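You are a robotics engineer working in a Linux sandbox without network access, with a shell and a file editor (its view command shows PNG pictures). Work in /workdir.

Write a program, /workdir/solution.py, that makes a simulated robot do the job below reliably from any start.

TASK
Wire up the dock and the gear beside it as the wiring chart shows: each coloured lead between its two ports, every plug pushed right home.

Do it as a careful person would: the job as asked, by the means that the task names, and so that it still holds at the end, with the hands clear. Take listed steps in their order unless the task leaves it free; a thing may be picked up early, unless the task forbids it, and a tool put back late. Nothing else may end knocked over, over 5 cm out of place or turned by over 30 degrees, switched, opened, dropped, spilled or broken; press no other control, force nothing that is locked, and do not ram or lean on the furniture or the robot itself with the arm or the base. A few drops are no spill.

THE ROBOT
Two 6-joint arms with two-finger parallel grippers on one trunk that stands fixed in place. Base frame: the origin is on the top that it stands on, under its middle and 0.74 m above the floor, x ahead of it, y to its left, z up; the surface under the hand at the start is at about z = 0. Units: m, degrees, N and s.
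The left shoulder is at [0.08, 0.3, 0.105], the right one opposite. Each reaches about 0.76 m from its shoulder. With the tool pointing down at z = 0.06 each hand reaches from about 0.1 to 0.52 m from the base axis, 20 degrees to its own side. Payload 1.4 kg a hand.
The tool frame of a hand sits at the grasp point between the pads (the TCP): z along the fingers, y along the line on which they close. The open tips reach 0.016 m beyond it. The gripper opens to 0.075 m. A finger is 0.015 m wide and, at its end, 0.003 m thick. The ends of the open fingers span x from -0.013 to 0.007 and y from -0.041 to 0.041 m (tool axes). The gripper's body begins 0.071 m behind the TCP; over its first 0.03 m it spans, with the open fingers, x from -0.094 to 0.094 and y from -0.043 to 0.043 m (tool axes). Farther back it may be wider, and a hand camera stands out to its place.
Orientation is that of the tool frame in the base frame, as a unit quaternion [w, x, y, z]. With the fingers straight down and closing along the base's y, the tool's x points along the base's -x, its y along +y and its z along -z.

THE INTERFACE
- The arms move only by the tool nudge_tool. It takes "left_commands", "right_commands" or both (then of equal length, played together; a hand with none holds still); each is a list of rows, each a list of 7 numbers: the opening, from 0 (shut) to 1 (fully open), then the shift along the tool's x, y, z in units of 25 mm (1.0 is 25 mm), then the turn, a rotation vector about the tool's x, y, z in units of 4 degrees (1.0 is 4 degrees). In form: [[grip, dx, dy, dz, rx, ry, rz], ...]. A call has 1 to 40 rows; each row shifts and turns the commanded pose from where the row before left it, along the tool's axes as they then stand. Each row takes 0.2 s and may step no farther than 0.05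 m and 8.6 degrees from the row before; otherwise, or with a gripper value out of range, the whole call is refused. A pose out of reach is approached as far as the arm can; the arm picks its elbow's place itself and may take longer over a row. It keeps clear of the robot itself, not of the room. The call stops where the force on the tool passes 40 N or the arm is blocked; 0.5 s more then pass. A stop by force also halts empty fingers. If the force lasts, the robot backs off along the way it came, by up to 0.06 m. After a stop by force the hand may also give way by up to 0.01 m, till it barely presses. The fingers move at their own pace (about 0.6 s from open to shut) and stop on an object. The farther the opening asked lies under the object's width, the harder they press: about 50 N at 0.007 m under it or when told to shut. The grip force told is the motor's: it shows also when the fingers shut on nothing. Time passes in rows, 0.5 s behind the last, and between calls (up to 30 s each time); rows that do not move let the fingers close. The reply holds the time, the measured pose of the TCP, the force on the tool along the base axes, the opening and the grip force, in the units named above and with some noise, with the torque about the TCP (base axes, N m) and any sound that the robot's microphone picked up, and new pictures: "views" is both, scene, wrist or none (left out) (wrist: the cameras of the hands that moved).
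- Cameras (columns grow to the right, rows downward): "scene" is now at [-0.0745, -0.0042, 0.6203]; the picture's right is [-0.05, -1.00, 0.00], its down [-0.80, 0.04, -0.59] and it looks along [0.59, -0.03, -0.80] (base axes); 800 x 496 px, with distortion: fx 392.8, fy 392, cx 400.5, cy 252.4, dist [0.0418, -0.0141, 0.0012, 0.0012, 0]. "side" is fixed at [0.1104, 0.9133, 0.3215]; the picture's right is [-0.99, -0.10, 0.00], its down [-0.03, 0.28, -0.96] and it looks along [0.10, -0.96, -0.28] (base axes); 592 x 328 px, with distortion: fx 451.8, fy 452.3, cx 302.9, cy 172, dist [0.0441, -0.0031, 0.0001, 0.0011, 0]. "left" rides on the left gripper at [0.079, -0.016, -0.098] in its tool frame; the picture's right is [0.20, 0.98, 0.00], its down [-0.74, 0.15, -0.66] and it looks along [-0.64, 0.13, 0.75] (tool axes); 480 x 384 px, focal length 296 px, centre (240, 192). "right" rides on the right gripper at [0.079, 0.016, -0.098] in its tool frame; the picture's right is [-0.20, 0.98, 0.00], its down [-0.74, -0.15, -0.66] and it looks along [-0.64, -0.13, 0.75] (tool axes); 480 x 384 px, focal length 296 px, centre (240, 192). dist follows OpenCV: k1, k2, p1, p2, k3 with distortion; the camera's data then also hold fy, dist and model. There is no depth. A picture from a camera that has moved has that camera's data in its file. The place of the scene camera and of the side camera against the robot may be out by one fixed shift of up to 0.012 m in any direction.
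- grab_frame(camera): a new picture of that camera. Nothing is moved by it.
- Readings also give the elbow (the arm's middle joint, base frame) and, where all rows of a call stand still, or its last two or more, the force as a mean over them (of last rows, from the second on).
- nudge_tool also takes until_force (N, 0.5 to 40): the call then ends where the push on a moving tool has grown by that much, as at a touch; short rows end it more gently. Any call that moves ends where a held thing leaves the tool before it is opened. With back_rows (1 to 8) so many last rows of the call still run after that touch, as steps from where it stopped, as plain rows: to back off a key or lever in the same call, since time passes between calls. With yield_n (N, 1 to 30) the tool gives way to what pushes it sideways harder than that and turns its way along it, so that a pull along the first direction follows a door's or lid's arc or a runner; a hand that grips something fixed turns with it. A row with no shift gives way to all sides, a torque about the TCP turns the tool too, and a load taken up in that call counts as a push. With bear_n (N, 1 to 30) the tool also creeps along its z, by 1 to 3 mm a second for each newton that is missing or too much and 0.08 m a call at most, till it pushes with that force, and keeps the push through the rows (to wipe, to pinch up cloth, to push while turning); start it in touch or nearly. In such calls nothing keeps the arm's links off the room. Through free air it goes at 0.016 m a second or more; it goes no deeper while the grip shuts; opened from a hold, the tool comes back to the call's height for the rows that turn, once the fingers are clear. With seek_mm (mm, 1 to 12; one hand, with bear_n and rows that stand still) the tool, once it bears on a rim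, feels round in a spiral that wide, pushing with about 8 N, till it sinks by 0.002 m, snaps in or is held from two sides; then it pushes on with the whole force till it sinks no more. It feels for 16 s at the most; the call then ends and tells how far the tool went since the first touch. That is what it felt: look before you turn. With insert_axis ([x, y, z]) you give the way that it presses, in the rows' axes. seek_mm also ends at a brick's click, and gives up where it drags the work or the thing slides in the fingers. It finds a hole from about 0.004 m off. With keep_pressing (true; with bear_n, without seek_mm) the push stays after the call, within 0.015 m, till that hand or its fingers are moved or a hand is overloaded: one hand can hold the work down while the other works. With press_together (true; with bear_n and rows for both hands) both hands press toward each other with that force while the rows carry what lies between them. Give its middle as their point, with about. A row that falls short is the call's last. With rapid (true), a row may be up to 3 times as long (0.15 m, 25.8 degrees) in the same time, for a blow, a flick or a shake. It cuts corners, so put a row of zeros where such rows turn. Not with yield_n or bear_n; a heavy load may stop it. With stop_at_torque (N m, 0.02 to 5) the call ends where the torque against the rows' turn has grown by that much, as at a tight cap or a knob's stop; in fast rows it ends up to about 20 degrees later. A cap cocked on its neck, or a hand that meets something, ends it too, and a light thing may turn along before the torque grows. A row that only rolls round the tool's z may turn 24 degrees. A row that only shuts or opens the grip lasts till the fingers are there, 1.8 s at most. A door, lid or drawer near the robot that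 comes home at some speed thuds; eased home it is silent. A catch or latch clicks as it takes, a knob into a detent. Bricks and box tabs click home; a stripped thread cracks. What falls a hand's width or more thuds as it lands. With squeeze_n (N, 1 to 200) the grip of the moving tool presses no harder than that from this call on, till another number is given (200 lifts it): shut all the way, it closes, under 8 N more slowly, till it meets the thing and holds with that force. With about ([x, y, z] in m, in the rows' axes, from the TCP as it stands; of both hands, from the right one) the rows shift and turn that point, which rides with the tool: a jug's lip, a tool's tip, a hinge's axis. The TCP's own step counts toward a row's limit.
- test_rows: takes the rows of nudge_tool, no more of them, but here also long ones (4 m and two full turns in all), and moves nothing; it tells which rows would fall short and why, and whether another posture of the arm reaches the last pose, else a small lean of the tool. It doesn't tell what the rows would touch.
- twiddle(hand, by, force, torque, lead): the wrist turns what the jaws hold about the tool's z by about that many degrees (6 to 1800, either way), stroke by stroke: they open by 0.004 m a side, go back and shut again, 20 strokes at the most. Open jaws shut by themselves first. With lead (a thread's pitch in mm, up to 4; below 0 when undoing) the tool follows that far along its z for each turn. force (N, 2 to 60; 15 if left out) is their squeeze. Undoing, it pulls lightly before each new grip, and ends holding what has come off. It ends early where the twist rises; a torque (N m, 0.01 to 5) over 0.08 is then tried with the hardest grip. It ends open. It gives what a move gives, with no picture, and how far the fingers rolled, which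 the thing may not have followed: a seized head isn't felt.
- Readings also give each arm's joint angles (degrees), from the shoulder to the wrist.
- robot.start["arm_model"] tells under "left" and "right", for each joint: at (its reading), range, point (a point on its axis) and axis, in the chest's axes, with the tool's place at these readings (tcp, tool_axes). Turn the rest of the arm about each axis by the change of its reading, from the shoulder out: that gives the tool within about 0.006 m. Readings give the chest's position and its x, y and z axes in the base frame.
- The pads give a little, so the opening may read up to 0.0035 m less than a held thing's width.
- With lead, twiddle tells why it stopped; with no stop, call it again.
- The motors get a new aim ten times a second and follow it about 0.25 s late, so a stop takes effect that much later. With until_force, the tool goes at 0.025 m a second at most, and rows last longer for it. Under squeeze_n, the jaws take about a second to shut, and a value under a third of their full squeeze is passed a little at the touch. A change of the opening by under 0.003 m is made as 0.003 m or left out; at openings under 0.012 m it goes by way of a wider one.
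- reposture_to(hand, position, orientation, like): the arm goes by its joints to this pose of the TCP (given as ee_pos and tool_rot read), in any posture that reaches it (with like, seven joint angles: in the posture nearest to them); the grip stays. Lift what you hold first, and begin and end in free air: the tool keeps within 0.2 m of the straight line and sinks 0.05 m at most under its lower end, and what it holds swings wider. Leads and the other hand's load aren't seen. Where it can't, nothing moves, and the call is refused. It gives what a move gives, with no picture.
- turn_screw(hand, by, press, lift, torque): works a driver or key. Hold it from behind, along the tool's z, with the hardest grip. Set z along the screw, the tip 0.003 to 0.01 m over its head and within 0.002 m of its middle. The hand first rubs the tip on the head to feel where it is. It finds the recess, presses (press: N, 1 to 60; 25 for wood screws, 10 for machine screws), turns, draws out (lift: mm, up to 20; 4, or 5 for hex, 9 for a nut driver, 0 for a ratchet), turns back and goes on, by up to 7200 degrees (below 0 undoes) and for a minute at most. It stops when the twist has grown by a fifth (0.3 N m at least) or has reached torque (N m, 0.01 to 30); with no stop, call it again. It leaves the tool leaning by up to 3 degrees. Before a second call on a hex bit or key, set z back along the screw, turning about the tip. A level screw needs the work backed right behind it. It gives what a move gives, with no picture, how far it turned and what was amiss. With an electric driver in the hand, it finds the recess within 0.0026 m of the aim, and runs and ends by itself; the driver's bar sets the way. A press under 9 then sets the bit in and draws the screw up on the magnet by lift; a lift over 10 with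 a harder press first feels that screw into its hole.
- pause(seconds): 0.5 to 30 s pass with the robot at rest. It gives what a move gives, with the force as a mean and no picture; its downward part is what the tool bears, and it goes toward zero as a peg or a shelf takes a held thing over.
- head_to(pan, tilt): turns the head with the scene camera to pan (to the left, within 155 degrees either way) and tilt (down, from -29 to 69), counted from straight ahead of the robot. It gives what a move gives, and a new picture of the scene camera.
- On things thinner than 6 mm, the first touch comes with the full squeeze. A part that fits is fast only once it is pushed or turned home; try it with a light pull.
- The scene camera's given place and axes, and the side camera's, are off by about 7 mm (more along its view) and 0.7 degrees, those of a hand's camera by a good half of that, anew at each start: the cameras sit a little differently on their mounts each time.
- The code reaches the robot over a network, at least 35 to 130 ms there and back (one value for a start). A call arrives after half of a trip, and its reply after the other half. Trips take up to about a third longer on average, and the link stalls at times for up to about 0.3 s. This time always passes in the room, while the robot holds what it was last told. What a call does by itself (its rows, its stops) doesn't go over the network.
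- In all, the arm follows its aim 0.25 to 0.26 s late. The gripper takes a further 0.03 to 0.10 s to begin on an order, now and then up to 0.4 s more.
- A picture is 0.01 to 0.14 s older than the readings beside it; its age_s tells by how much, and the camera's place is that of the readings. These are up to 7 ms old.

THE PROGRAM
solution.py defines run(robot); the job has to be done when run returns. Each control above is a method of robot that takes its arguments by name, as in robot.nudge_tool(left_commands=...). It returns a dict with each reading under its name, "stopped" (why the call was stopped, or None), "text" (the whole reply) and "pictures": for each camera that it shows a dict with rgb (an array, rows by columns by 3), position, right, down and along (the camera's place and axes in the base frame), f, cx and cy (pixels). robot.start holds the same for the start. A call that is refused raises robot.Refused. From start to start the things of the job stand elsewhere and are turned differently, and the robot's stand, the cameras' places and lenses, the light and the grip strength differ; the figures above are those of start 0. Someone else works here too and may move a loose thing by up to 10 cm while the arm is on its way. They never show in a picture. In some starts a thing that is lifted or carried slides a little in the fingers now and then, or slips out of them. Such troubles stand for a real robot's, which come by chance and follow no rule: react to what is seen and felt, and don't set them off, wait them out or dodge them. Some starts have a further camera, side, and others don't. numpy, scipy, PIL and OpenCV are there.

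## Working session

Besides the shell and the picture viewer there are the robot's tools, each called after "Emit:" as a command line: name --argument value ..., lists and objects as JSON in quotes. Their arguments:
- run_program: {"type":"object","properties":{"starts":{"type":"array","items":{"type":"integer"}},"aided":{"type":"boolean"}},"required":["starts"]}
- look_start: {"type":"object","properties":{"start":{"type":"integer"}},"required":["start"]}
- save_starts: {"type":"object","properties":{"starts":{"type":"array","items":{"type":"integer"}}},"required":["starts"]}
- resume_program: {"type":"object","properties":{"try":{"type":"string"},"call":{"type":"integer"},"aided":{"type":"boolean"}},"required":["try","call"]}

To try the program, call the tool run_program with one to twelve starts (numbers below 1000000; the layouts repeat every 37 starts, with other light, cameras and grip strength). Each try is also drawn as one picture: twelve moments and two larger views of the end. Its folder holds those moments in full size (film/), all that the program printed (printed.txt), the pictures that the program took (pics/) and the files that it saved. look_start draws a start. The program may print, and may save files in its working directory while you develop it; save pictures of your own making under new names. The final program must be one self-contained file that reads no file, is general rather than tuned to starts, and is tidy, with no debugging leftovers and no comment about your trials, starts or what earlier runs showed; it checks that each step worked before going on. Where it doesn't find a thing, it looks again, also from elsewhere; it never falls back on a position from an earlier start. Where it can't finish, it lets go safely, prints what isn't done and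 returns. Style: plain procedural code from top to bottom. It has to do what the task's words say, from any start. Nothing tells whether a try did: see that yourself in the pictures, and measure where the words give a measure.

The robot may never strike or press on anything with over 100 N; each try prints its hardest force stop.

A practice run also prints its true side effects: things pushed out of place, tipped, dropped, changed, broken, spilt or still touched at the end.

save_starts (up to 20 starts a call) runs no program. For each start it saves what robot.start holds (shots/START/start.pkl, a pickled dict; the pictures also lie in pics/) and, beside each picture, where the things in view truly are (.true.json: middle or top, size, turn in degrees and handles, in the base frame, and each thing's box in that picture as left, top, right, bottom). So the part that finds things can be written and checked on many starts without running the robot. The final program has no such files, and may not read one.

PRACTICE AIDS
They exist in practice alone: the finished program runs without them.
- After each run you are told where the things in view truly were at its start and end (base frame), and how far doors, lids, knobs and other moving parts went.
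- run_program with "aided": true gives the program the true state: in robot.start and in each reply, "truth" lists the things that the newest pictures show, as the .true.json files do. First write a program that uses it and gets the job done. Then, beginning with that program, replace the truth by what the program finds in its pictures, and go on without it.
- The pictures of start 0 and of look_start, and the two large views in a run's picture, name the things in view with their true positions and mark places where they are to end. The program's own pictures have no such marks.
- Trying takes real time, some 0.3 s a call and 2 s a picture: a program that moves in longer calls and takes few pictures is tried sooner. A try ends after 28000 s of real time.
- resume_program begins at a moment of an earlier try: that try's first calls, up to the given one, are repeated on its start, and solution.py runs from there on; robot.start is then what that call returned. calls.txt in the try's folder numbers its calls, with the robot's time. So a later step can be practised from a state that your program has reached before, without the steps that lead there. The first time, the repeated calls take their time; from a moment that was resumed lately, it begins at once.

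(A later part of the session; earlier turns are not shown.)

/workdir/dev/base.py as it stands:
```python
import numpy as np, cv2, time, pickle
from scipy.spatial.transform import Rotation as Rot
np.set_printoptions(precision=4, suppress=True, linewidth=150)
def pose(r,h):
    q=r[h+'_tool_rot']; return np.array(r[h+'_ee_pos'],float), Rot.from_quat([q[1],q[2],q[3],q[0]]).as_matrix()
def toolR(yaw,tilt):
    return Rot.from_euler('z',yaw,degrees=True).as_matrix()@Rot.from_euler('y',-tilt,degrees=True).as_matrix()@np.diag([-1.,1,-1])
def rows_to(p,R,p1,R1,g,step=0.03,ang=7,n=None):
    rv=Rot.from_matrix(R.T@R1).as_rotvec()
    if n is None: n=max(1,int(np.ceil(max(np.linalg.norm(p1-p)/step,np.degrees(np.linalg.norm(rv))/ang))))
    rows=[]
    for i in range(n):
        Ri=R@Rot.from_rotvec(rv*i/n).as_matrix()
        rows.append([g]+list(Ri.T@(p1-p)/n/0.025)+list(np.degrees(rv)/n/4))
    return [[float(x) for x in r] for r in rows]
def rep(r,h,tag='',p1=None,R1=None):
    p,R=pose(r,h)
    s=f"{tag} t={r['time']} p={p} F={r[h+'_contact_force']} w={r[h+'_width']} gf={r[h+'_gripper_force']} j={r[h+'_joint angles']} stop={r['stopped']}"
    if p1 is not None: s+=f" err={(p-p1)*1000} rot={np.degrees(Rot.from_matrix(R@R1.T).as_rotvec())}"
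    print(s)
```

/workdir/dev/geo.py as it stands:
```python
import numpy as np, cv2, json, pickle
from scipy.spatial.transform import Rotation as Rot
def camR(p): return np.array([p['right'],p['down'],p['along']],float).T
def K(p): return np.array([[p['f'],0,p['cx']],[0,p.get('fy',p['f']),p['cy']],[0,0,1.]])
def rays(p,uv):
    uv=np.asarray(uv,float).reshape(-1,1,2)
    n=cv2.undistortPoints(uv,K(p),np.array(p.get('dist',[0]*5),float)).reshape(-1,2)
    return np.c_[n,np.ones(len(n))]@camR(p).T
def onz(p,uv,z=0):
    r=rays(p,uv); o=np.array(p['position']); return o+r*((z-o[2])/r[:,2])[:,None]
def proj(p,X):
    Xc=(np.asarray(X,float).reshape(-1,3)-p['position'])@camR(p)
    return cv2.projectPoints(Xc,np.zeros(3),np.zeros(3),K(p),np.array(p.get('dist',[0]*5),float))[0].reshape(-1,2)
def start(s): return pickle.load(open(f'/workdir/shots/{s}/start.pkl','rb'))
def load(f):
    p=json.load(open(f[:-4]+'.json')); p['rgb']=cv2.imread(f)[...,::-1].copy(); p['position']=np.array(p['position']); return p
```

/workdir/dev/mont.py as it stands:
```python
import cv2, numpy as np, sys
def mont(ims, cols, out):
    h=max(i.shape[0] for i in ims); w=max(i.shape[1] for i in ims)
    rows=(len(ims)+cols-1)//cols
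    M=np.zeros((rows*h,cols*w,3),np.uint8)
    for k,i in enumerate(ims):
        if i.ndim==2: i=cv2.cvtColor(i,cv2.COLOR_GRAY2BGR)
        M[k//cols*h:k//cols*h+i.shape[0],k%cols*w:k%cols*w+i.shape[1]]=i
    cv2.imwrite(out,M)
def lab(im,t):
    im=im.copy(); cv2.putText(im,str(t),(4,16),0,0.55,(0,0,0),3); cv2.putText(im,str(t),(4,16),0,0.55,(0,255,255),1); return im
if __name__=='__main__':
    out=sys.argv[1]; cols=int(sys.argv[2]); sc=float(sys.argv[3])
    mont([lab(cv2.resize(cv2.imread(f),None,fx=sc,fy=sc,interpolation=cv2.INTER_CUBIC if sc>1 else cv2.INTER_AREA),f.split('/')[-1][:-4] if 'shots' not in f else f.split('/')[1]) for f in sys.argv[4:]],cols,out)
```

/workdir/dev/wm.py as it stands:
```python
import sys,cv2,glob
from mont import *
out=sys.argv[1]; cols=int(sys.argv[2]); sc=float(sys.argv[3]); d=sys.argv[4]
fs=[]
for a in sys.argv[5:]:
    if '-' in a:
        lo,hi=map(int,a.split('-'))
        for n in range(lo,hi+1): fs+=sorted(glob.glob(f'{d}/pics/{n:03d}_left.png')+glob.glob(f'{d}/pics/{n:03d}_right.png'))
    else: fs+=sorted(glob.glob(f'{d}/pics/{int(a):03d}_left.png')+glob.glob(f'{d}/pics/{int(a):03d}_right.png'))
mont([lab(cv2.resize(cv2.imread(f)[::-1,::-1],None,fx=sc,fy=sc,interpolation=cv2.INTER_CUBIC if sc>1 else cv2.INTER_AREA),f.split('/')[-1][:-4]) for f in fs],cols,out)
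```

View /workdir/v/a.png

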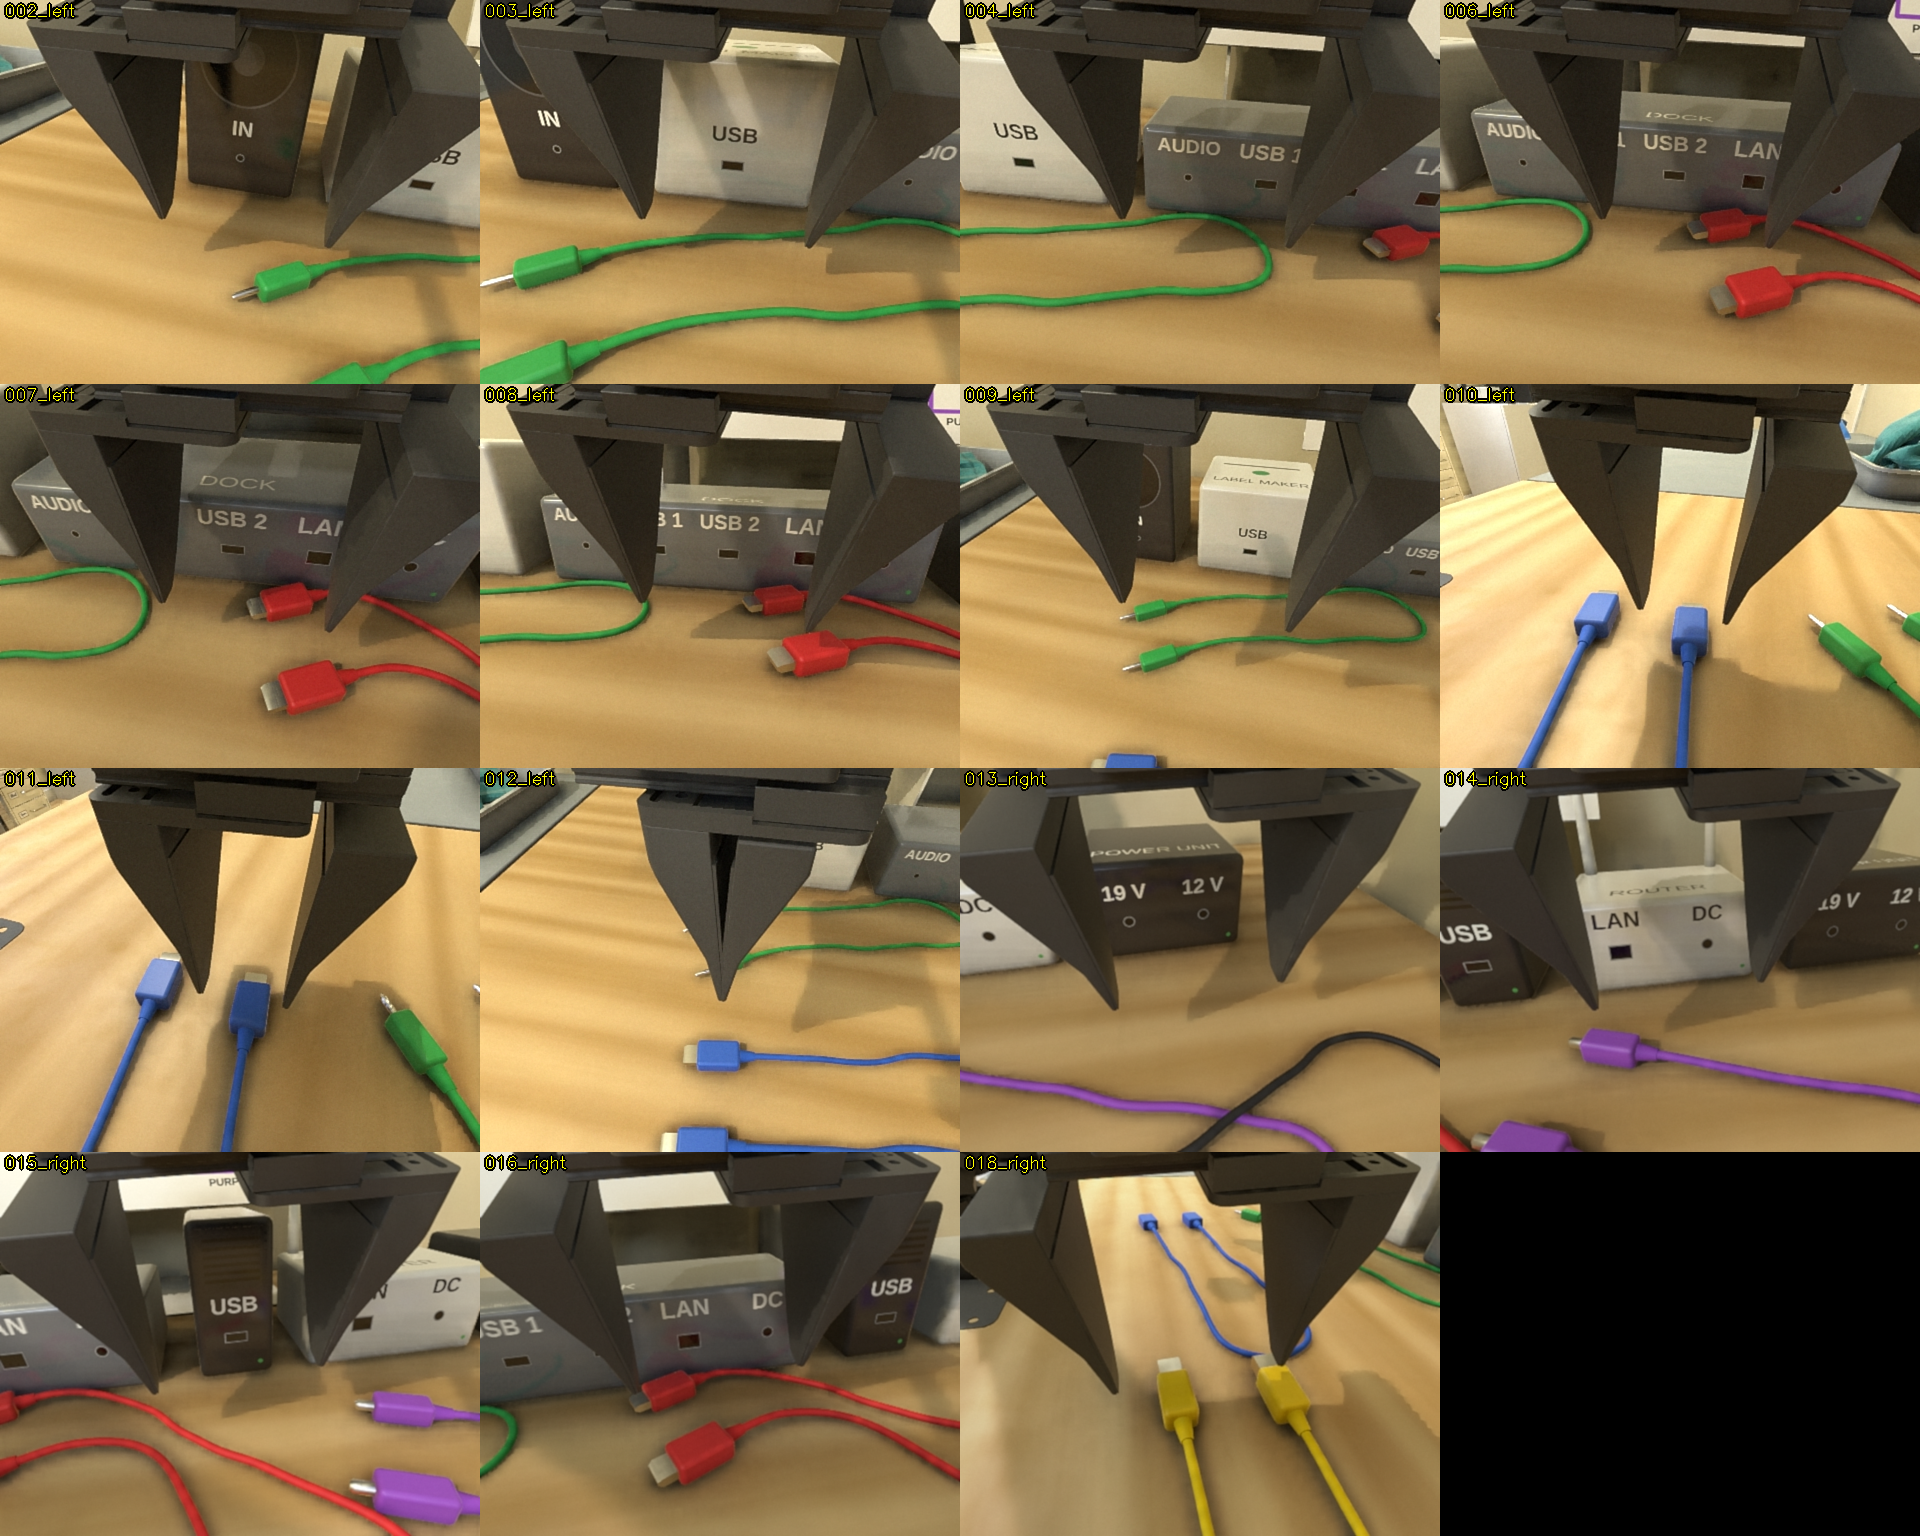

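```bash
cd /workdir/dev; python3 - <<'E'
from geo import *
ims=[]
for s,x0 in ((0,0.468),(2,0.468)):
    p=start(s)['pictures']['scene']
    zs=np.arange(0.13,-0.02,-0.0005); ys=np.arange(0.52,-0.43,-0.0005)
    Z,Y=np.meshgrid(zs,ys,indexing='ij')
    uv=proj(p,np.c_[x0+0*Z.ravel(),Y.ravel(),Z.ravel()]).reshape(len(zs),len(ys),2).astype(np.float32)
    im=cv2.remap(p['rgb'][...,::-1],uv[...,0],uv[...,1],cv2.INTER_CUBIC)
    for z in np.arange(0.0,0.13,0.02): cv2.line(im,(0,int((0.13-z)*2000)),(20,int((0.13-z)*2000)),(255,255,0),1); cv2.putText(im,'%.2f'%z,(20,int((0.13-z)*2000)),0,0.4,(255,255,0))
    for y in np.arange(-0.4,0.52,0.05): cv2.line(im,(int((0.52-y)*2000),260),(int((0.52-y)*2000),300),(255,255,0),1); cv2.putText(im,'%.2f'%y,(int((0.52-y)*2000),290),0,0.4,(255,255,0))
    ims.append(im)
cv2.imwrite('../v/a.png',np.vstack(ims[:2]))
E
```

```text
(no output)
```

View /workdir/v/a.png

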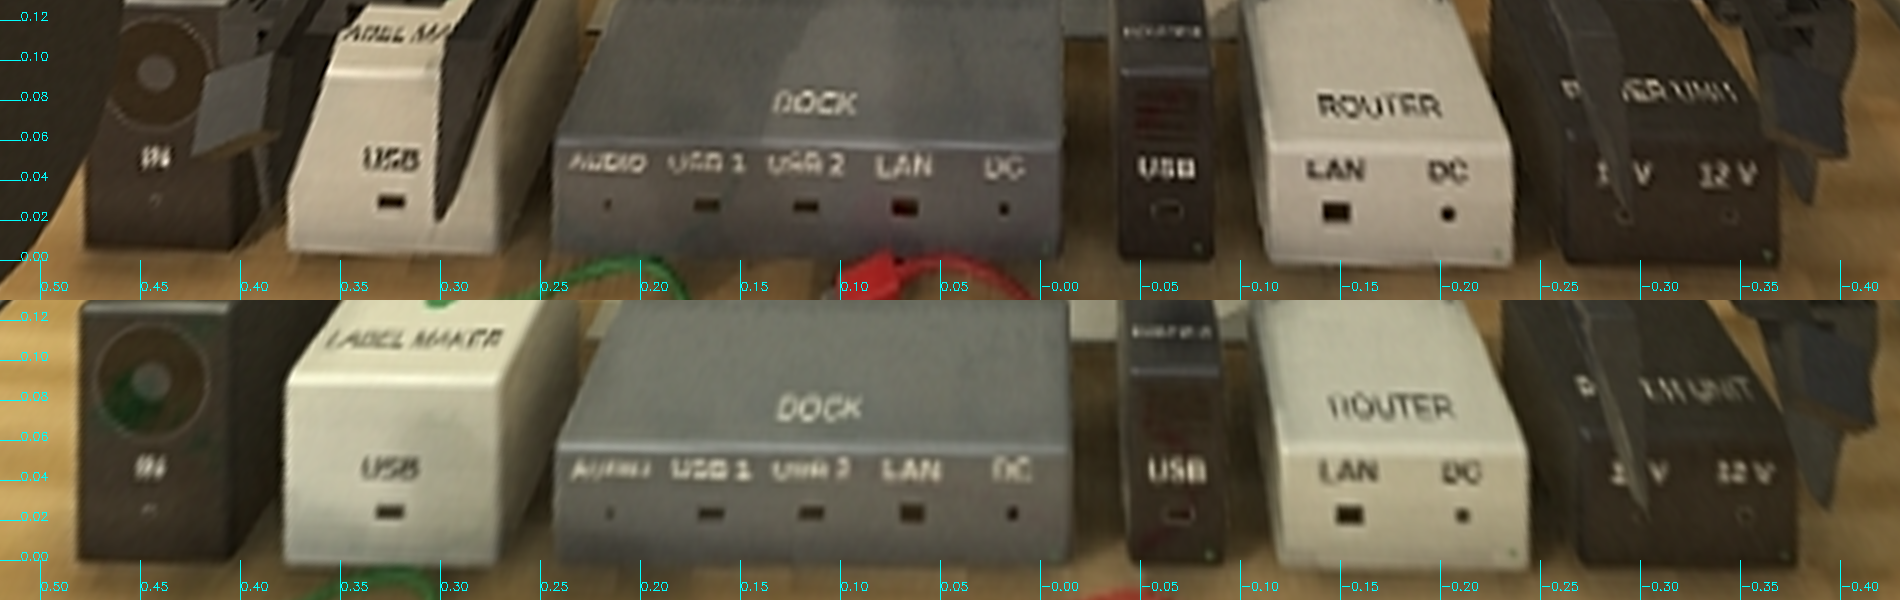

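```bash
cd /workdir; cat dev/base.py > solution.py; cat >> solution.py <<'E'
def run(robot):
    r=robot.start
    log=[r]
    cmd={h:pose(r,h) for h in ('left','right')}
    def go(h,p1,R1,g=1,views='wrist',hold=2,n=None,**kw):
        p1=np.array(p1,float)
        r=robot.nudge_tool(**{h+'_commands':rows_to(*cmd[h],p1,R1,g,n=n)+[[g,0,0,0,0,0,0]]*hold,'views':views},**kw)
        cmd[h]=(p1,R1); rep(r,h,h,p1,R1); log.append(r); return r
    go('left',[0.36,0.3,0.14],toolR(0,0),views='none')
    go('right',[0.36,-0.3,0.14],toolR(0,0),views='none')
    go('left',[0.25,0.5,0.14],toolR(0,0),views='none')
    log.append(robot.grab_frame(camera='side'))
    go('left',[0.25,0.5,0.14],toolR(90,0),views='none')
    log.append(robot.grab_frame(camera='side'))
    go('left',[0.25,0.5,0.14],toolR(90,0),g=0.2,views='none')
    log.append(robot.grab_frame(camera='side'))
    go('left',[0.38,0.45,0.1],toolR(0,35),views='none')
    for y in np.arange(0.47,-0.11,-0.04):
        go('left',[0.435,y,0.045],toolR(0,35))
    for y in np.arange(-0.1,0.48,0.05):
        go('left',[0.42,y,0.09],toolR(0,30))
    print('small steps')
    go('left',[0.38,0.3,0.04],toolR(0,25),g=0.2,views='none')
    for i in range(4): go('left',[0.38,0.3,0.04],toolR(0,25),g=0.2,views='none')
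    p=np.array([0.38,0.3,0.04])
    for ax in range(3):
        for s in (1,1,1,1,-1,-1,-1,-1):
            p[ax]+=s*0.001
            go('left',p,toolR(0,25),g=0.2,views='wrist',hold=1)
    go('left',[0.25,0.5,0.14],toolR(0,0),views='none')
    go('right',[0.38,-0.35,0.1],toolR(0,35),views='none')
    for y in np.arange(-0.37,0.14,0.04):
        go('right',[0.435,y,0.045],toolR(0,35))
    for y in np.arange(0.12,-0.38,-0.05):
        go('right',[0.42,y,0.09],toolR(0,30))
    for r in log:
        for p in r['pictures'].values(): p.pop('rgb')
    pickle.dump(log,open('log.pkl','wb'))
E
```

```text
(no output)
```

Emit:
run_program --starts '[0]'

```text
start 0: the program ran to its end; ended at 120 s after 90 calls; force stops 3, the hardest at 134 N; side effects: none; picture: runs/005_start0/film.png
truly, at the start (base frame, m): green lead middle [0.418, 0.267, 0.003]; green plug middle [0.342, 0.387, 0.006], turned 33.0 degrees; green plug middle [0.39, 0.409, 0.006], turned 33.0 degrees; blue lead middle [0.259, 0.239, 0.003]; blue plug middle [0.212, 0.378, 0.006], turned 9.0 degrees; blue plug middle [0.265, 0.378, 0.006], turned 9.0 degrees; red lead middle [0.388, -0.039, 0.003]; red plug middle [0.404, 0.066, 0.006], turned 24.0 degrees; red plug middle [0.455, 0.08, 0.006], turned 24.0 degrees; yellow lead middle [0.232, -0.033, 0.003]; yellow plug middle [0.203, 0.113, 0.007], turned 1.0 degrees; yellow plug middle [0.255, 0.106, 0.007], turned 1.0 degrees; black lead middle [0.309, -0.342, 0.004]; black plug middle [0.233, -0.213, 0.007], turned 18.0 degrees; black plug middle [0.288, -0.207, 0.007], turned 24.0 degrees; purple lead middle [0.337, -0.264, 0.003]
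truly, at the end (base frame, m): green lead middle [0.418, 0.267, 0.003]; green plug middle [0.342, 0.387, 0.006], turned 33.0 degrees; green plug middle [0.39, 0.409, 0.006], turned 33.0 degrees; blue lead middle [0.259, 0.239, 0.003]; blue plug middle [0.212, 0.378, 0.006], turned 9.0 degrees; blue plug middle [0.265, 0.378, 0.006], turned 9.0 degrees; red lead middle [0.376, -0.056, 0.003]; red plug middle [0.402, 0.065, 0.006], turned 19.0 degrees; red plug middle [0.446, 0.015, 0.006], turned 40.0 degrees; yellow lead middle [0.232, -0.033, 0.003]; yellow plug middle [0.203, 0.113, 0.007], turned 1.0 degrees; yellow plug middle [0.255, 0.106, 0.007], turned 1.0 degrees; black lead middle [0.309, -0.342, 0.004]; black plug middle [0.233, -0.213, 0.007], turned 18.0 degrees; black plug middle [0.288, -0.207, 0.007], turned 24.0 degrees; purple lead middle [0.337, -0.264, 0.003]
, -4.3, -0.2] w=0.0749 gf=0.1 j=[42.4, 29.7, 0.0, 88.2, 34.5, 112.0, 37.1] stop=None err=[0.8 2.2 0.3] rot=[0.8344 0.3056 0.0226]
right t=103.1 p=[0.4384 0.0313 0.0455] F=[-4.6, -5.7, -1.6] w=0.0749 gf=0.0 j=[45.8, 36.7, 0.0, 77.0, 40.1, 113.5, 40.4] stop=None err=[3.4 1.3 0.5] rot=[0.8344 0.3056 0.0226]
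right t=104.5 p=[0.4389 0.0702 0.0453] F=[-5.1, -7.8, -0.7] w=0.0749 gf=0.1 j=[48.9, 44.5, 0.0, 63.7, 46.8, 114.8, 43.5] stop=None err=[3.9 0.2 0.3] rot=[0.9092 0.3056 0.1665]
right t=106.0 p=[0.437  0.1115 0.0484] F=[-6.3, -9.6, -1.0] w=0.0749 gf=0.1 j=[52.0, 55.6, 0.0, 42.8, 58.0, 116.0, 46.7] stop=None err=[2.  1.5 3.4] rot=[0.9086 0.4491 0.1664]
right t=107.0 p=[0.4334 0.1176 0.0738] F=[-1.8, -3.6, -0.2] w=0.0749 gf=0.0 j=[52.4, 65.1, 0.0, 17.8, 74.7, 115.0, 47.8] stop=None err=[ 13.4  -2.4 -16.2] rot=[ 1.1155 -3.1348 -0.1759]
right t=108.4 p=[0.4277 0.0634 0.071 ] F=[5.2, 6.5, 2.5] w=0.0749 gf=0.1 j=[48.9, 44.5, 0.0, 56.6, 57.4, 113.7, 45.3] stop=None err=[  7.7  -6.6 -19. ] rot=[-0.3459 -1.5759 -0.9234]
right t=109.8 p=[0.4251 0.0145 0.0686] F=[5.4, 6.5, 1.1] w=0.0749 gf=0.0 j=[45.0, 34.0, 0.0, 74.8, 48.6, 112.2, 41.4] stop=None err=[  5.1  -5.5 -21.4] rot=[-0.4564 -1.3242 -0.9526]
right t=111.3 p=[ 0.4251 -0.0341  0.0684] F=[4.1, 5.2, -0.4] w=0.0749 gf=0.0 j=[40.2, 25.9, 0.0, 87.5, 42.2, 110.2, 37.0] stop=None err=[  5.1  -4.1 -21.6] rot=[-0.1461 -1.3242 -1.2253]
right t=112.7 p=[ 0.4236 -0.0841  0.0709] F=[5.1, 3.9, 0.2] w=0.0749 gf=0.0 j=[34.6, 18.5, 0.0, 97.4, 38.0, 107.8, 31.6] stop=None err=[  3.6  -4.1 -19.1] rot=[-0.1462 -1.2138 -1.2256]
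right t=114.1 p=[ 0.4224 -0.1337  0.0676] F=[5.0, 2.7, 0.4] w=0.0749 gf=0.2 j=[28.1, 12.6, 0.0, 106.0, 33.6, 104.7, 25.6] stop=None err=[  2.4  -3.7 -22.4] rot=[-0.0651 -1.2138 -1.0853]
right t=115.5 p=[ 0.4223 -0.1829  0.0686] F=[4.3, 2.0, 0.1] w=0.0749 gf=0.1 j=[20.6, 7.9, 0.0, 111.5, 31.3, 101.0, 18.9] stop=None err=[  2.3  -2.9 -21.4] rot=[ 0.0752 -1.1034 -1.1666]
right t=117.0 p=[ 0.4222 -0.2335  0.071 ] F=[4.5, 0.3, 1.1] w=0.0749 gf=0.0 j=[12.1, 4.6, 0.0, 114.8, 30.2, 96.7, 11.5] stop=None err=[  2.2  -3.5 -19. ] rot=[ 0.1858 -0.9623 -1.1362]
right t=118.4 p=[ 0.4208 -0.2825  0.0676] F=[5.4, 0.2, 1.0] w=0.0749 gf=0.1 j=[3.2, 3.0, 0.0, 117.4, 28.7, 92.1, 4.0] stop=None err=[  0.8  -2.5 -22.4] rot=[ 0.2155 -0.8519 -1.2471]
right t=119.8 p=[ 0.4193 -0.3332  0.068 ] F=[1.6, -0.2, 0.3] w=0.0749 gf=0.1 j=[-6.1, 2.9, 0.0, 117.5, 28.7, 87.2, -4.0] stop=None err=[ -0.7  -3.2 -22. ] rot=[ 0.3261 -0.9623 -1.2172]
```

```bash
cd /workdir; grep -n "stop=[^N]" runs/005_start0/printed.txt | cut -c1-420; sed -n '5,9p' runs/005_start0/printed.txt| cut -c1-220;  grep -A30 "small steps" runs/005_start0/printed.txt | sed 's/w=.*j=/j=/; s/stop=None//' | cut -c1-200; ls runs/005_start0/pics/*side.png; python3 - <<'E'
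import cv2,glob,numpy as np
fs=sorted(glob.glob('/workdir/runs/005_start0/pics/*side.png'))[1:]
cv2.imwrite('/workdir/v/a.png',np.hstack([cv2.imread(f) for f in fs]))
E
```

```text
9:left t=19.1 p=[0.4343 0.4291 0.0487] F=[-19.6, -16.9, 14.6] w=0.0734 gf=0.1 j=[-19.5, 8.6, 0.0, 117.6, 18.6, 85.7, -12.4] stop=stopped in row 3 (left hand): the force on the tool passed its limit at 40 N (the readings are from after the stop); the commanded pose is now the measured one err=[-0.7 39.1  3.7] rot=[3.7021 0.018  6.9362]
18:left t=31.6 p=[0.4392 0.1147 0.0288] F=[2.0, -5.1, 4.7] w=0.0749 gf=0.0 j=[33.0, 28.5, 0.0, 92.2, 42.3, 115.0, 29.2] stop=stopped in row 3 (left hand): the force on the tool passed its limit at 40 N (the readings are from after the stop); the commanded pose is now the measured one err=[  4.2  84.7 -16.2] rot=[11.9119  7.7354  3.8763]
22:left t=37.2 p=[0.4211 0.0529 0.0408] F=[-8.4, 18.0, -1.9] w=0.0706 gf=0.1 j=[42.5, 57.0, 0.0, 42.7, 86.5, 120.5, 37.0] stop=stopped in row 4 (left hand): the force on the tool passed its limit at 134 N (the readings are from after the stop); the commanded pose is now the measured one err=[  1.1 152.9 -49.2] rot=[28.2514 14.6556  0.3627]
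left t=10.9 p=[0.2479 0.4996 0.1387] F=[0.5, -0.3, -1.7] w=0.0148 gf=0.0 j=[-52.2, 8.3, 0.0, 92.7, 79.5, 90.2, 37.2] stop=None err=[-2.1 -0.4 -1.3] rot=[-0.2431  0.4052 -0.6483]
left t=14.8 p=[0.3772 0.4507 0.1007] F=[-0.5, 0.8, 2.5] w=0.0749 gf=0.1 j=[-30.1, -1.4, 0.0, 114.9, 35.8, 73.8, -24.8] stop=None err=[-2.8  0.7  0.7] rot=[-0.1319  0.5586  0.7996]
left t=16.4 p=[0.4284 0.4654 0.0449] F=[-12.1, -3.1, 2.7] w=0.0749 gf=0.1 j=[-28.3, 13.7, 0.0, 110.9, 25.5, 73.7, -24.5] stop=None err=[-6.6 -4.6 -0.1] rot=[-0.8113  1.2832 -0.8566]
left t=17.9 p=[0.434  0.4467 0.0455] F=[3.4, 13.2, 0.2] w=0.0749 gf=0.2 j=[-23.0, 10.8, 0.0, 115.2, 20.2, 81.7, -16.8] stop=None err=[-1.  16.7  0.5] rot=[2.6142 0.5243 4.6707]
left t=19.1 p=[0.4343 0.4291 0.0487] F=[-19.6, -16.9, 14.6] w=0.0734 gf=0.1 j=[-19.5, 8.6, 0.0, 117.6, 18.6, 85.7, -12.4] stop=stopped in row 3 (left hand): the force on the tool passed its limit at 40 N (the readings ar
small steps
left t=54.4 p=[0.3815 0.3764 0.1602] F=[5.4, -0.5, 3.3] j=[0.2, 9.4, 0.0, 89.9, 67.9, 115.7, -8.2]  err=[  1.5  76.4 120.2] rot=[27.0695 13.6481  0.5396]
left t=55.6 p=[0.3815 0.3765 0.1602] F=[5.2, 0.1, 2.1] j=[0.2, 9.4, 0.0, 89.9, 67.9, 115.7, -8.2]  err=[  1.5  76.5 120.2] rot=[26.9605 13.6502  0.5146]
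left t=56.8 p=[0.3814 0.3765 0.1602] F=[4.3, -0.8, 1.6] j=[0.2, 9.3, 0.0, 89.9, 67.9, 115.8, -8.2]  err=[  1.4  76.5 120.2] rot=[26.9605 13.6502  0.5146]
left t=58.0 p=[0.3814 0.3765 0.1602] F=[3.2, -0.6, 1.7] j=[0.2, 9.3, 0.0, 89.9, 67.9, 115.8, -8.2]  err=[  1.4  76.5 120.2] rot=[26.9605 13.6502  0.5146]
left t=59.2 p=[0.3814 0.3765 0.1602] F=[4.4, 0.2, 1.6] j=[0.2, 9.3, 0.0, 89.9, 67.9, 115.8, -8.2]  err=[  1.4  76.5 120.2] rot=[26.9605 13.6502  0.5146]
left t=60.2 p=[0.3813 0.3765 0.1602] F=[4.1, 0.2, 1.3] j=[0.2, 9.3, 0.0, 89.9, 67.9, 115.8, -8.2]  err=[  0.3  76.5 120.2] rot=[26.9605 13.6502  0.5146]
left t=61.3 p=[0.3817 0.3768 0.16  ] F=[2.0, -0.6, 0.2] j=[0.2, 9.4, 0.0, 89.9, 67.7, 115.8, -8.2]  err=[ -0.3  76.8 120. ] rot=[27.0453 13.6485  0.6528]
left t=62.3 p=[0.3822 0.3773 0.1603] F=[-4.0, 0.2, -3.3] j=[0.1, 9.4, 0.0, 89.8, 67.7, 115.8, -8.2]  err=[ -0.8  77.3 120.3] rot=[27.0173 13.5339  0.7659]
left t=63.3 p=[0.384  0.3776 0.1596] F=[-5.3, 0.5, -2.8] j=[0.1, 9.7, 0.0, 89.6, 67.5, 115.8, -8.2]  err=[  0.   77.6 119.6] rot=[27.0136 13.4189  0.7658]
left t=64.3 p=[0.3839 0.3772 0.1599] F=[4.3, -1.0, 1.7] j=[0.1, 9.6, 0.0, 89.6, 67.6, 115.8, -8.2]  err=[  0.9  77.2 119.9] rot=[26.9288 13.4205  0.6276]
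left t=65.4 p=[0.3827 0.3776 0.159 ] F=[5.3, -0.8, 2.4] j=[0.1, 9.6, 0.0, 89.9, 67.6, 115.8, -8.2]  err=[  0.7  77.6 119. ] rot=[27.021  13.6489  0.766 ]
left t=66.4 p=[0.3817 0.3773 0.16  ] F=[5.1, -1.7, 1.5] j=[0.1, 9.3, 0.0, 90.1, 67.6, 115.8, -8.2]  err=[  0.7  77.3 120. ] rot=[27.0416 13.5335  0.6527]
left t=67.4 p=[0.3813 0.3777 0.1605] F=[6.6, -0.2, 2.9] j=[0.1, 9.1, 0.0, 90.2, 67.6, 115.8, -8.2]  err=[  1.3  77.7 120.5] rot=[27.0136 13.4189  0.7658]
left t=68.5 p=[0.3812 0.3779 0.1605] F=[0.5, 0.1, -2.4] j=[0.0, 9.1, 0.0, 90.1, 67.6, 115.8, -8.2]  err=[  1.2  76.9 120.5] rot=[27.0173 13.5339  0.7659]
left t=69.5 p=[0.381  0.3792 0.1606] F=[2.5, -1.3, -0.3] j=[-0.2, 9.0, 0.0, 90.1, 67.6, 115.8, -8.2]  err=[  1.   77.2 120.6] rot=[27.0739 13.4176  1.017 ]
left t=70.5 p=[0.3804 0.3802 0.1615] F=[5.1, -1.8, 2.1] j=[-0.4, 8.9, 0.0, 90.2, 67.6, 115.8, -8.2]  err=[  0.4  77.2 121.5] rot=[27.0253 13.4183  1.2434]
left t=71.5 p=[0.3805 0.3814 0.1612] F=[0.6, -1.1, -0.8] j=[-0.6, 8.9, 0.0, 90.1, 67.6, 115.8, -8.3]  err=[  0.5  77.4 121.2] rot=[26.9765 13.419   1.4697]
left t=72.6 p=[0.3803 0.3801 0.1612] F=[4.5, -1.1, 1.9] j=[-0.4, 8.9, 0.0, 90.2, 67.6, 115.8, -8.2]  err=[  0.3  77.1 121.2] rot=[27.0253 13.4183  1.2434]
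left t=73.6 p=[0.3803 0.3799 0.1611] F=[3.8, 0.1, 2.5] j=[-0.3, 8.9, 0.0, 90.2, 67.6, 115.8, -8.2]  err=[  0.3  77.9 121.1] rot=[27.0496 13.418   1.1302]
left t=74.6 p=[0.3806 0.379  0.161 ] F=[3.8, 0.6, 2.3] j=[-0.2, 8.9, 0.0, 90.2, 67.6, 115.8, -8.2]  err=[  0.6  78.  121. ] rot=[27.0739 13.4176  1.017 ]
left t=75.6 p=[0.3804 0.378  0.161 ] F=[3.0, 0.3, 1.3] j=[0.0, 8.9, 0.0, 90.3, 67.6, 115.8, -8.2]  err=[  0.4  78.  121. ] rot=[27.0098 13.3039  0.7657]
left t=76.7 p=[0.3804 0.378  0.1613] F=[2.1, 0.1, 0.1] j=[0.0, 8.9, 0.0, 90.2, 67.6, 115.8, -8.2]  err=[  0.4  78.  120.3] rot=[26.9855 13.3043  0.8788]
left t=77.7 p=[0.3819 0.3767 0.1623] F=[-3.1, 2.0, -2.2] j=[0.2, 8.9, 0.0, 90.0, 67.6, 115.8, -8.1]  err=[  1.9  76.7 120.3] rot=[27.0288 13.0617  0.7662]
left t=78.7 p=[0.3827 0.3767 0.163 ] F=[-3.2, 0.7, -2.8] j=[0.2, 9.0, 0.0, 89.7, 67.6, 115.8, -8.1]  err=[  2.7  76.7 120. ] rot=[26.9969 12.8321  0.8792]
left t=79.7 p=[0.3827 0.3766 0.1631] F=[-4.0, 1.9, -2.8] j=[0.2, 9.0, 0.0, 89.7, 67.6, 115.8, -8.1]  err=[  2.7  76.6 119.1] rot=[27.1059 12.8301  0.9041]
left t=80.8 p=[0.3826 0.3774 0.1633] F=[-3.0, 0.6, -1.8] j=[0.1, 9.0, 0.0, 89.7, 67.6, 115.8, -8.1]  err=[  2.6  77.4 120.3] rot=[27.0816 12.8305  1.0173]
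left t=81.8 p=[0.3826 0.3771 0.1632] F=[0.7, -0.1, 1.2] j=[0.2, 8.9, 0.0, 89.7, 67.6, 115.8, -8.1]  err=[  2.6  77.1 121.2] rot=[27.1059 12.8301  0.9041]
left t=82.8 p=[0.3817 0.3776 0.162 ] F=[1.8, -0.2, 1.3] j=[0.1, 8.9, 0.0, 90.0, 67.6, 115.8, -8.1]  err=[  1.7  77.6 121. ] rot=[27.0045 13.0621  0.8794]
left t=83.8 p=[0.3808 0.3774 0.1606] F=[2.2, -0.7, 2.6] j=[0.1, 8.9, 0.0, 90.3, 67.6, 115.8, -8.1]  err=[  0.8  77.4 120.6] rot=[27.0136 13.4189  0.7658]
left t=85.0 p=[0.3529 0.4178 0.2257] F=[-5.0, -0.7, -3.2] j=[-7.1, 11.3, 0.0, 72.6, 86.0, 116.0, -11.4]  err=[102.9 -82.2  85.7] rot=[27.0744 -5.6694 -1.8512]
runs/005_start0/pics/000_side.png
runs/005_start0/pics/005_side.png
runs/005_start0/pics/007_side.png
runs/005_start0/pics/010_side.png
```

View /workdir/v/a.png

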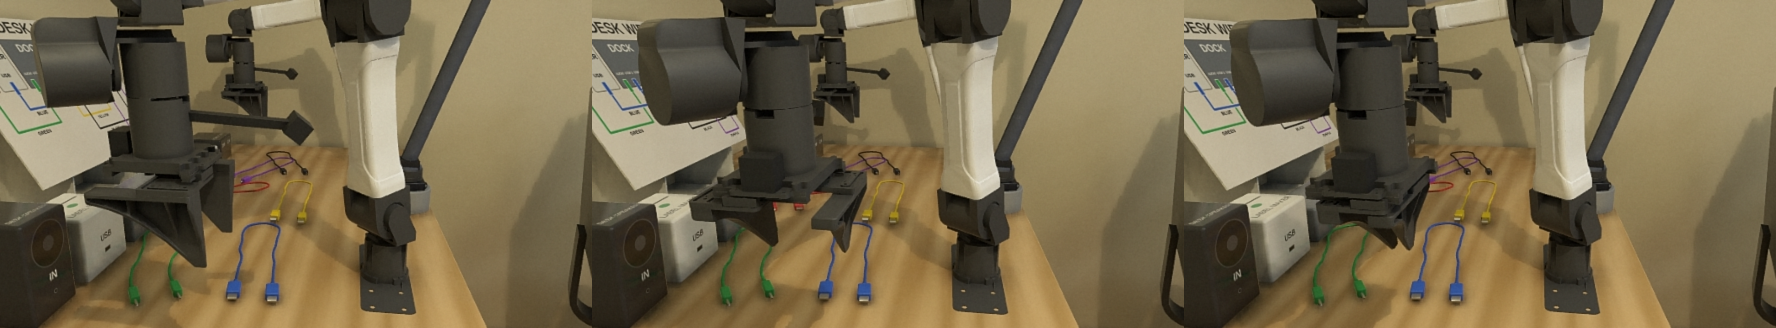

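```bash
cd /workdir; cat dev/base.py > solution.py; cat >> solution.py <<'E'
def run(robot):
    r=robot.start
    log=[r]
    cmd={h:pose(r,h) for h in ('left','right')}
    def go(h,p1,R1,g=1,views='wrist',hold=2,n=None,**kw):
        p1=np.array(p1,float)
        r=robot.nudge_tool(**{h+'_commands':rows_to(*cmd[h],p1,R1,g,n=n)+[[g,0,0,0,0,0,0]]*hold,'views':views},**kw)
        cmd[h]=(p1,R1); log.append(r); return r
    go('left',[0.30,0.3,0.16],toolR(0,0),views='none')
    go('right',[0.30,-0.3,0.16],toolR(0,0),views='none')
    go('left',[0.2,0.6,0.16],toolR(0,0),g=0.2,views='none')
    go('left',[0.12,0.66,0.2],toolR(-6,0),g=0.2,views='none')
    log.append(robot.grab_frame(camera='side'))
    go('left',[0.12,0.66,0.22],toolR(-6,40),g=0.2,views='none')
    log.append(robot.grab_frame(camera='side'))
    go('left',[0.12,0.68,0.22],toolR(84,0),g=0.3,views='none')
    log.append(robot.grab_frame(camera='side'))
    go('left',[0.25,0.5,0.14],toolR(0,20),views='none')
    go('left',[0.38,0.47,0.1],toolR(0,40),views='none')
    for y in np.arange(0.47,-0.06,-0.04):
        go('left',[0.41,y,0.04],toolR(0,42))
    go('left',[0.38,0.0,0.1],toolR(0,40),views='none')
    go('left',[0.25,0.5,0.14],toolR(0,0),views='none')
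    go('right',[0.38,-0.35,0.1],toolR(0,40),views='none')
    for y in np.arange(-0.37,0.10,0.04):
        go('right',[0.41,y,0.04],toolR(0,42))
    for r in log:
        for p in r['pictures'].values(): p.pop('rgb')
    pickle.dump(log,open('log.pkl','wb'))
E
```

```text
(no output)
```

Emit:
run_program --starts '[0]'

```text
start 0: the program ran to its end; ended at 65 s after 40 calls; force stops 1, the hardest at 45 N; side effects: none; picture: runs/006_start0/film.png
truly, at the start (base frame, m): green lead middle [0.418, 0.267, 0.003]; green plug middle [0.342, 0.387, 0.006], turned 33.0 degrees; green plug middle [0.39, 0.409, 0.006], turned 33.0 degrees; blue lead middle [0.259, 0.239, 0.003]; blue plug middle [0.212, 0.378, 0.006], turned 9.0 degrees; blue plug middle [0.265, 0.378, 0.006], turned 9.0 degrees; red lead middle [0.388, -0.039, 0.003]; red plug middle [0.404, 0.066, 0.006], turned 24.0 degrees; red plug middle [0.455, 0.08, 0.006], turned 24.0 degrees; yellow lead middle [0.232, -0.033, 0.003]; yellow plug middle [0.203, 0.113, 0.007], turned 1.0 degrees; yellow plug middle [0.255, 0.106, 0.007], turned 1.0 degrees; black lead middle [0.309, -0.342, 0.004]; black plug middle [0.233, -0.213, 0.007], turned 18.0 degrees; black plug middle [0.288, -0.207, 0.007], turned 24.0 degrees; purple lead middle [0.337, -0.264, 0.003]
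truly, at the end (base frame, m): green lead middle [0.4, 0.127, 0.003]; green plug middle [0.345, 0.237, 0.006], turned 17.0 degrees; green plug middle [0.393, 0.292, 0.006], turned 15.0 degrees; blue lead middle [0.259, 0.239, 0.003]; blue plug middle [0.212, 0.378, 0.006], turned 9.0 degrees; blue plug middle [0.265, 0.378, 0.006], turned 9.0 degrees; red lead middle [0.38, -0.076, 0.003]; red plug middle [0.392, -0.017, 0.006], turned 55.0 degrees; red plug middle [0.454, 0.014, 0.006], turned 27.0 degrees; yellow lead middle [0.222, -0.062, 0.003]; yellow plug middle [0.203, 0.113, 0.007], turned 2.0 degrees; yellow plug middle [0.292, 0.034, 0.007], turned 0.0 degrees; black lead middle [0.309, -0.342, 0.004]; black plug middle [0.233, -0.213, 0.007], turned 18.0 degrees; black plug middle [0.288, -0.207, 0.007], turned 24.0 degrees; purple lead middle [0.337, -0.264, 0.003]
```

```bash
cd /workdir/dev; python3 - <<'E'
import cv2,glob,numpy as np,pickle
from geo import *
from base import *
d='/workdir/runs/006_start0'
log=pickle.load(open(d+'/log.pkl','rb'))
fs=sorted(glob.glob(d+'/pics/*side.png'))[1:]
rs=[r for r in log[1:] if 'side' in r['pictures']]
out=[]
for k,(f,r) in enumerate(zip(fs,rs)):
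    p=load(f); i=[id(x) for x in log].index(id(r)); P,R=pose(log[i-1],'left')
    a=np.arange(-0.14,0.12,0.0004); b=np.arange(-0.2,0.04,0.0004)
    B,A=np.meshgrid(b,a,indexing='ij')
    L=np.c_[A.ravel(),0*A.ravel()+0.008,B.ravel()] if k<2 else np.c_[0*A.ravel(),A.ravel(),B.ravel()]
    uv=proj(p,L@R.T+P).reshape(len(b),len(a),2).astype(np.float32)
    im=cv2.remap(p['rgb'][...,::-1],uv[...,0],uv[...,1],cv2.INTER_CUBIC)
    im=(255*(im/255.)**0.6).astype(np.uint8)
    for x in np.arange(-0.12,0.12,0.02):
        for z in np.arange(-0.18,0.04,0.02):
            cv2.circle(im,(int((x+0.14)/0.0004),int((z+0.2)/0.0004)),3 if abs(x)+abs(z)<1e-6 else 1,(255,255,0),-1)
    out.append(im)
cv2.imwrite('/workdir/v/a.png',np.hstack(out))
for r in log[8:]:
    if 'left_ee_pos' in r: print(r['time'],r['left_ee_pos'],r['left_contact_force'],r['right_ee_pos'],r['right_contact_force'],(r['stopped'] or '')[:40])
E
cd ..; python3 dev/wm.py v/b.png 4 0.8 runs/006_start0 12-19
```

```text
13.5 [0.1778, 0.6306, 0.1841] [-1.8, -6.8, -4.1] [0.3005, -0.2999, 0.1602] [2.4, 1.0, 0.2] 
17.3 [0.278, 0.4371, 0.0961] [3.8, 2.4, 1.8] [0.3004, -0.3, 0.1603] [1.2, 1.4, 0.0] 
19.3 [0.4043, 0.3867, 0.0681] [-1.2, 0.8, 2.6] [0.3004, -0.3, 0.1603] [1.9, 0.9, -0.2] 
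20.7 [0.4202, 0.3836, 0.0255] [-0.5, 2.1, 4.8] [0.3006, -0.2998, 0.1602] [0.0, 0.5, 0.1] stopped in row 4 (left hand): the force 
22.1 [0.4177, 0.3653, 0.0293] [-1.9, 10.4, 9.4] [0.3006, -0.2997, 0.1602] [0.5, 0.2, -0.1] 
23.5 [0.4162, 0.3389, 0.0307] [-6.1, 12.4, 14.5] [0.3006, -0.2997, 0.1602] [0.8, 0.6, 0.5] 
24.9 [0.4132, 0.2962, 0.0304] [-0.1, 10.6, 11.0] [0.3006, -0.2997, 0.1602] [0.4, -0.5, 0.2] 
26.4 [0.4091, 0.2662, 0.0306] [-3.1, 17.1, 17.3] [0.3006, -0.2997, 0.1602] [0.4, 1.0, 0.6] 
27.8 [0.4052, 0.2293, 0.0308] [-2.9, 18.7, 14.6] [0.3006, -0.2997, 0.1602] [-0.1, 1.1, -0.3] 
29.2 [0.3999, 0.196, 0.0306] [-1.2, 19.6, 17.7] [0.3006, -0.2998, 0.1602] [0.5, -0.1, -0.2] 
30.8 [0.3949, 0.1663, 0.0305] [-0.2, 21.9, 21.4] [0.3006, -0.2997, 0.1602] [0.3, 0.1, -0.4] 
32.2 [0.3895, 0.1288, 0.0304] [1.8, 22.1, 22.2] [0.3006, -0.2998, 0.1602] [0.8, 0.7, 0.6] 
33.6 [0.3839, 0.0961, 0.0301] [2.2, 22.6, 24.7] [0.3006, -0.2997, 0.1602] [-0.1, 0.5, -0.1] 
35.0 [0.3802, 0.0723, 0.0354] [-1.6, -2.9, 5.3] [0.3006, -0.2997, 0.1602] [-0.6, -0.5, -0.8] stopped in row 4 (left hand): the arm wa
36.5 [0.3822, 0.0611, 0.0373] [-5.3, 10.7, 18.0] [0.3006, -0.2996, 0.1602] [-0.3, 0.0, -0.3] 
37.9 [0.3836, 0.0478, 0.039] [-3.8, 15.5, 23.3] [0.3006, -0.2996, 0.1602] [0.1, 0.1, -1.0] 
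39.3 [0.3874, 0.0247, 0.0384] [-1.6, 21.1, 31.8] [0.3007, -0.2996, 0.1602] [-1.2, 0.4, -0.9] 
41.0 [0.3363, -0.0159, 0.0428] [0.4, -0.7, -3.0] [0.3007, -0.2995, 0.1602] [-0.2, -0.4, -0.3] 
45.2 [0.2026, 0.4002, 0.2626] [-1.7, -0.8, -4.2] [0.3007, -0.2995, 0.1602] [1.1, -0.1, -0.5] 
47.4 [0.2028, 0.3999, 0.2626] [-0.5, -0.1, -3.1] [0.3768, -0.3498, 0.098] [3.9, -0.3, 0.5] 
49.0 [0.2028, 0.3999, 0.2627] [-1.2, -1.3, -2.4] [0.4066, -0.3689, 0.0418] [0.8, 0.9, 3.1] 
50.4 [0.2028, 0.3999, 0.2627] [-1.6, -1.4, -2.9] [0.408, -0.33, 0.0403] [4.7, -1.0, 0.1] 
51.9 [0.2028, 0.3999, 0.2628] [-0.5, 0.0, -1.7] [0.4079, -0.2884, 0.0405] [-1.0, -0.8, -0.6] 
53.3 [0.2028, 0.3999, 0.2628] [-0.6, -0.9, -1.9] [0.4091, -0.2493, 0.0394] [-4.5, -0.3, 0.6] 
54.7 [0.2028, 0.3999, 0.2628] [-0.2, 0.4, -1.9] [0.4137, -0.2083, 0.0412] [-3.7, -2.4, -0.6] 
56.1 [0.2028, 0.3999, 0.2628] [-0.9, -0.6, -2.0] [0.4144, -0.1681, 0.0437] [-4.3, -2.8, -0.5] 
57.6 [0.2028, 0.3999, 0.2629] [-0.4, 0.4, -1.8] [0.4121, -0.1282, 0.0445] [-3.3, -3.2, -1.0] 
59.0 [0.2028, 0.3999, 0.2629] [0.0, -1.1, -1.1] [0.4128, -0.088, 0.0456] [-3.3, -3.1, -1.2] 
60.4 [0.2028, 0.3999, 0.2629] [-0.7, -1.1, -1.1] [0.414, -0.0479, 0.0445] [-4.4, -4.8, -0.3] 
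61.9 [0.2027, 0.3999, 0.2629] [-0.5, -0.1, -1.1] [0.4156, -0.0065, 0.0431] [-3.5, -4.8, -1.4] 
63.3 [0.2028, 0.3999, 0.2629] [-1.2, -0.6, -0.4] [0.4147, 0.0316, 0.0455] [-4.4, -6.9, -1.0] 
64.7 [0.2028, 0.3999, 0.2629] [-0.2, -0.1, -0.3] [0.4158, 0.0726, 0.0472] [-3.0, -6.9, -1.4] 
```

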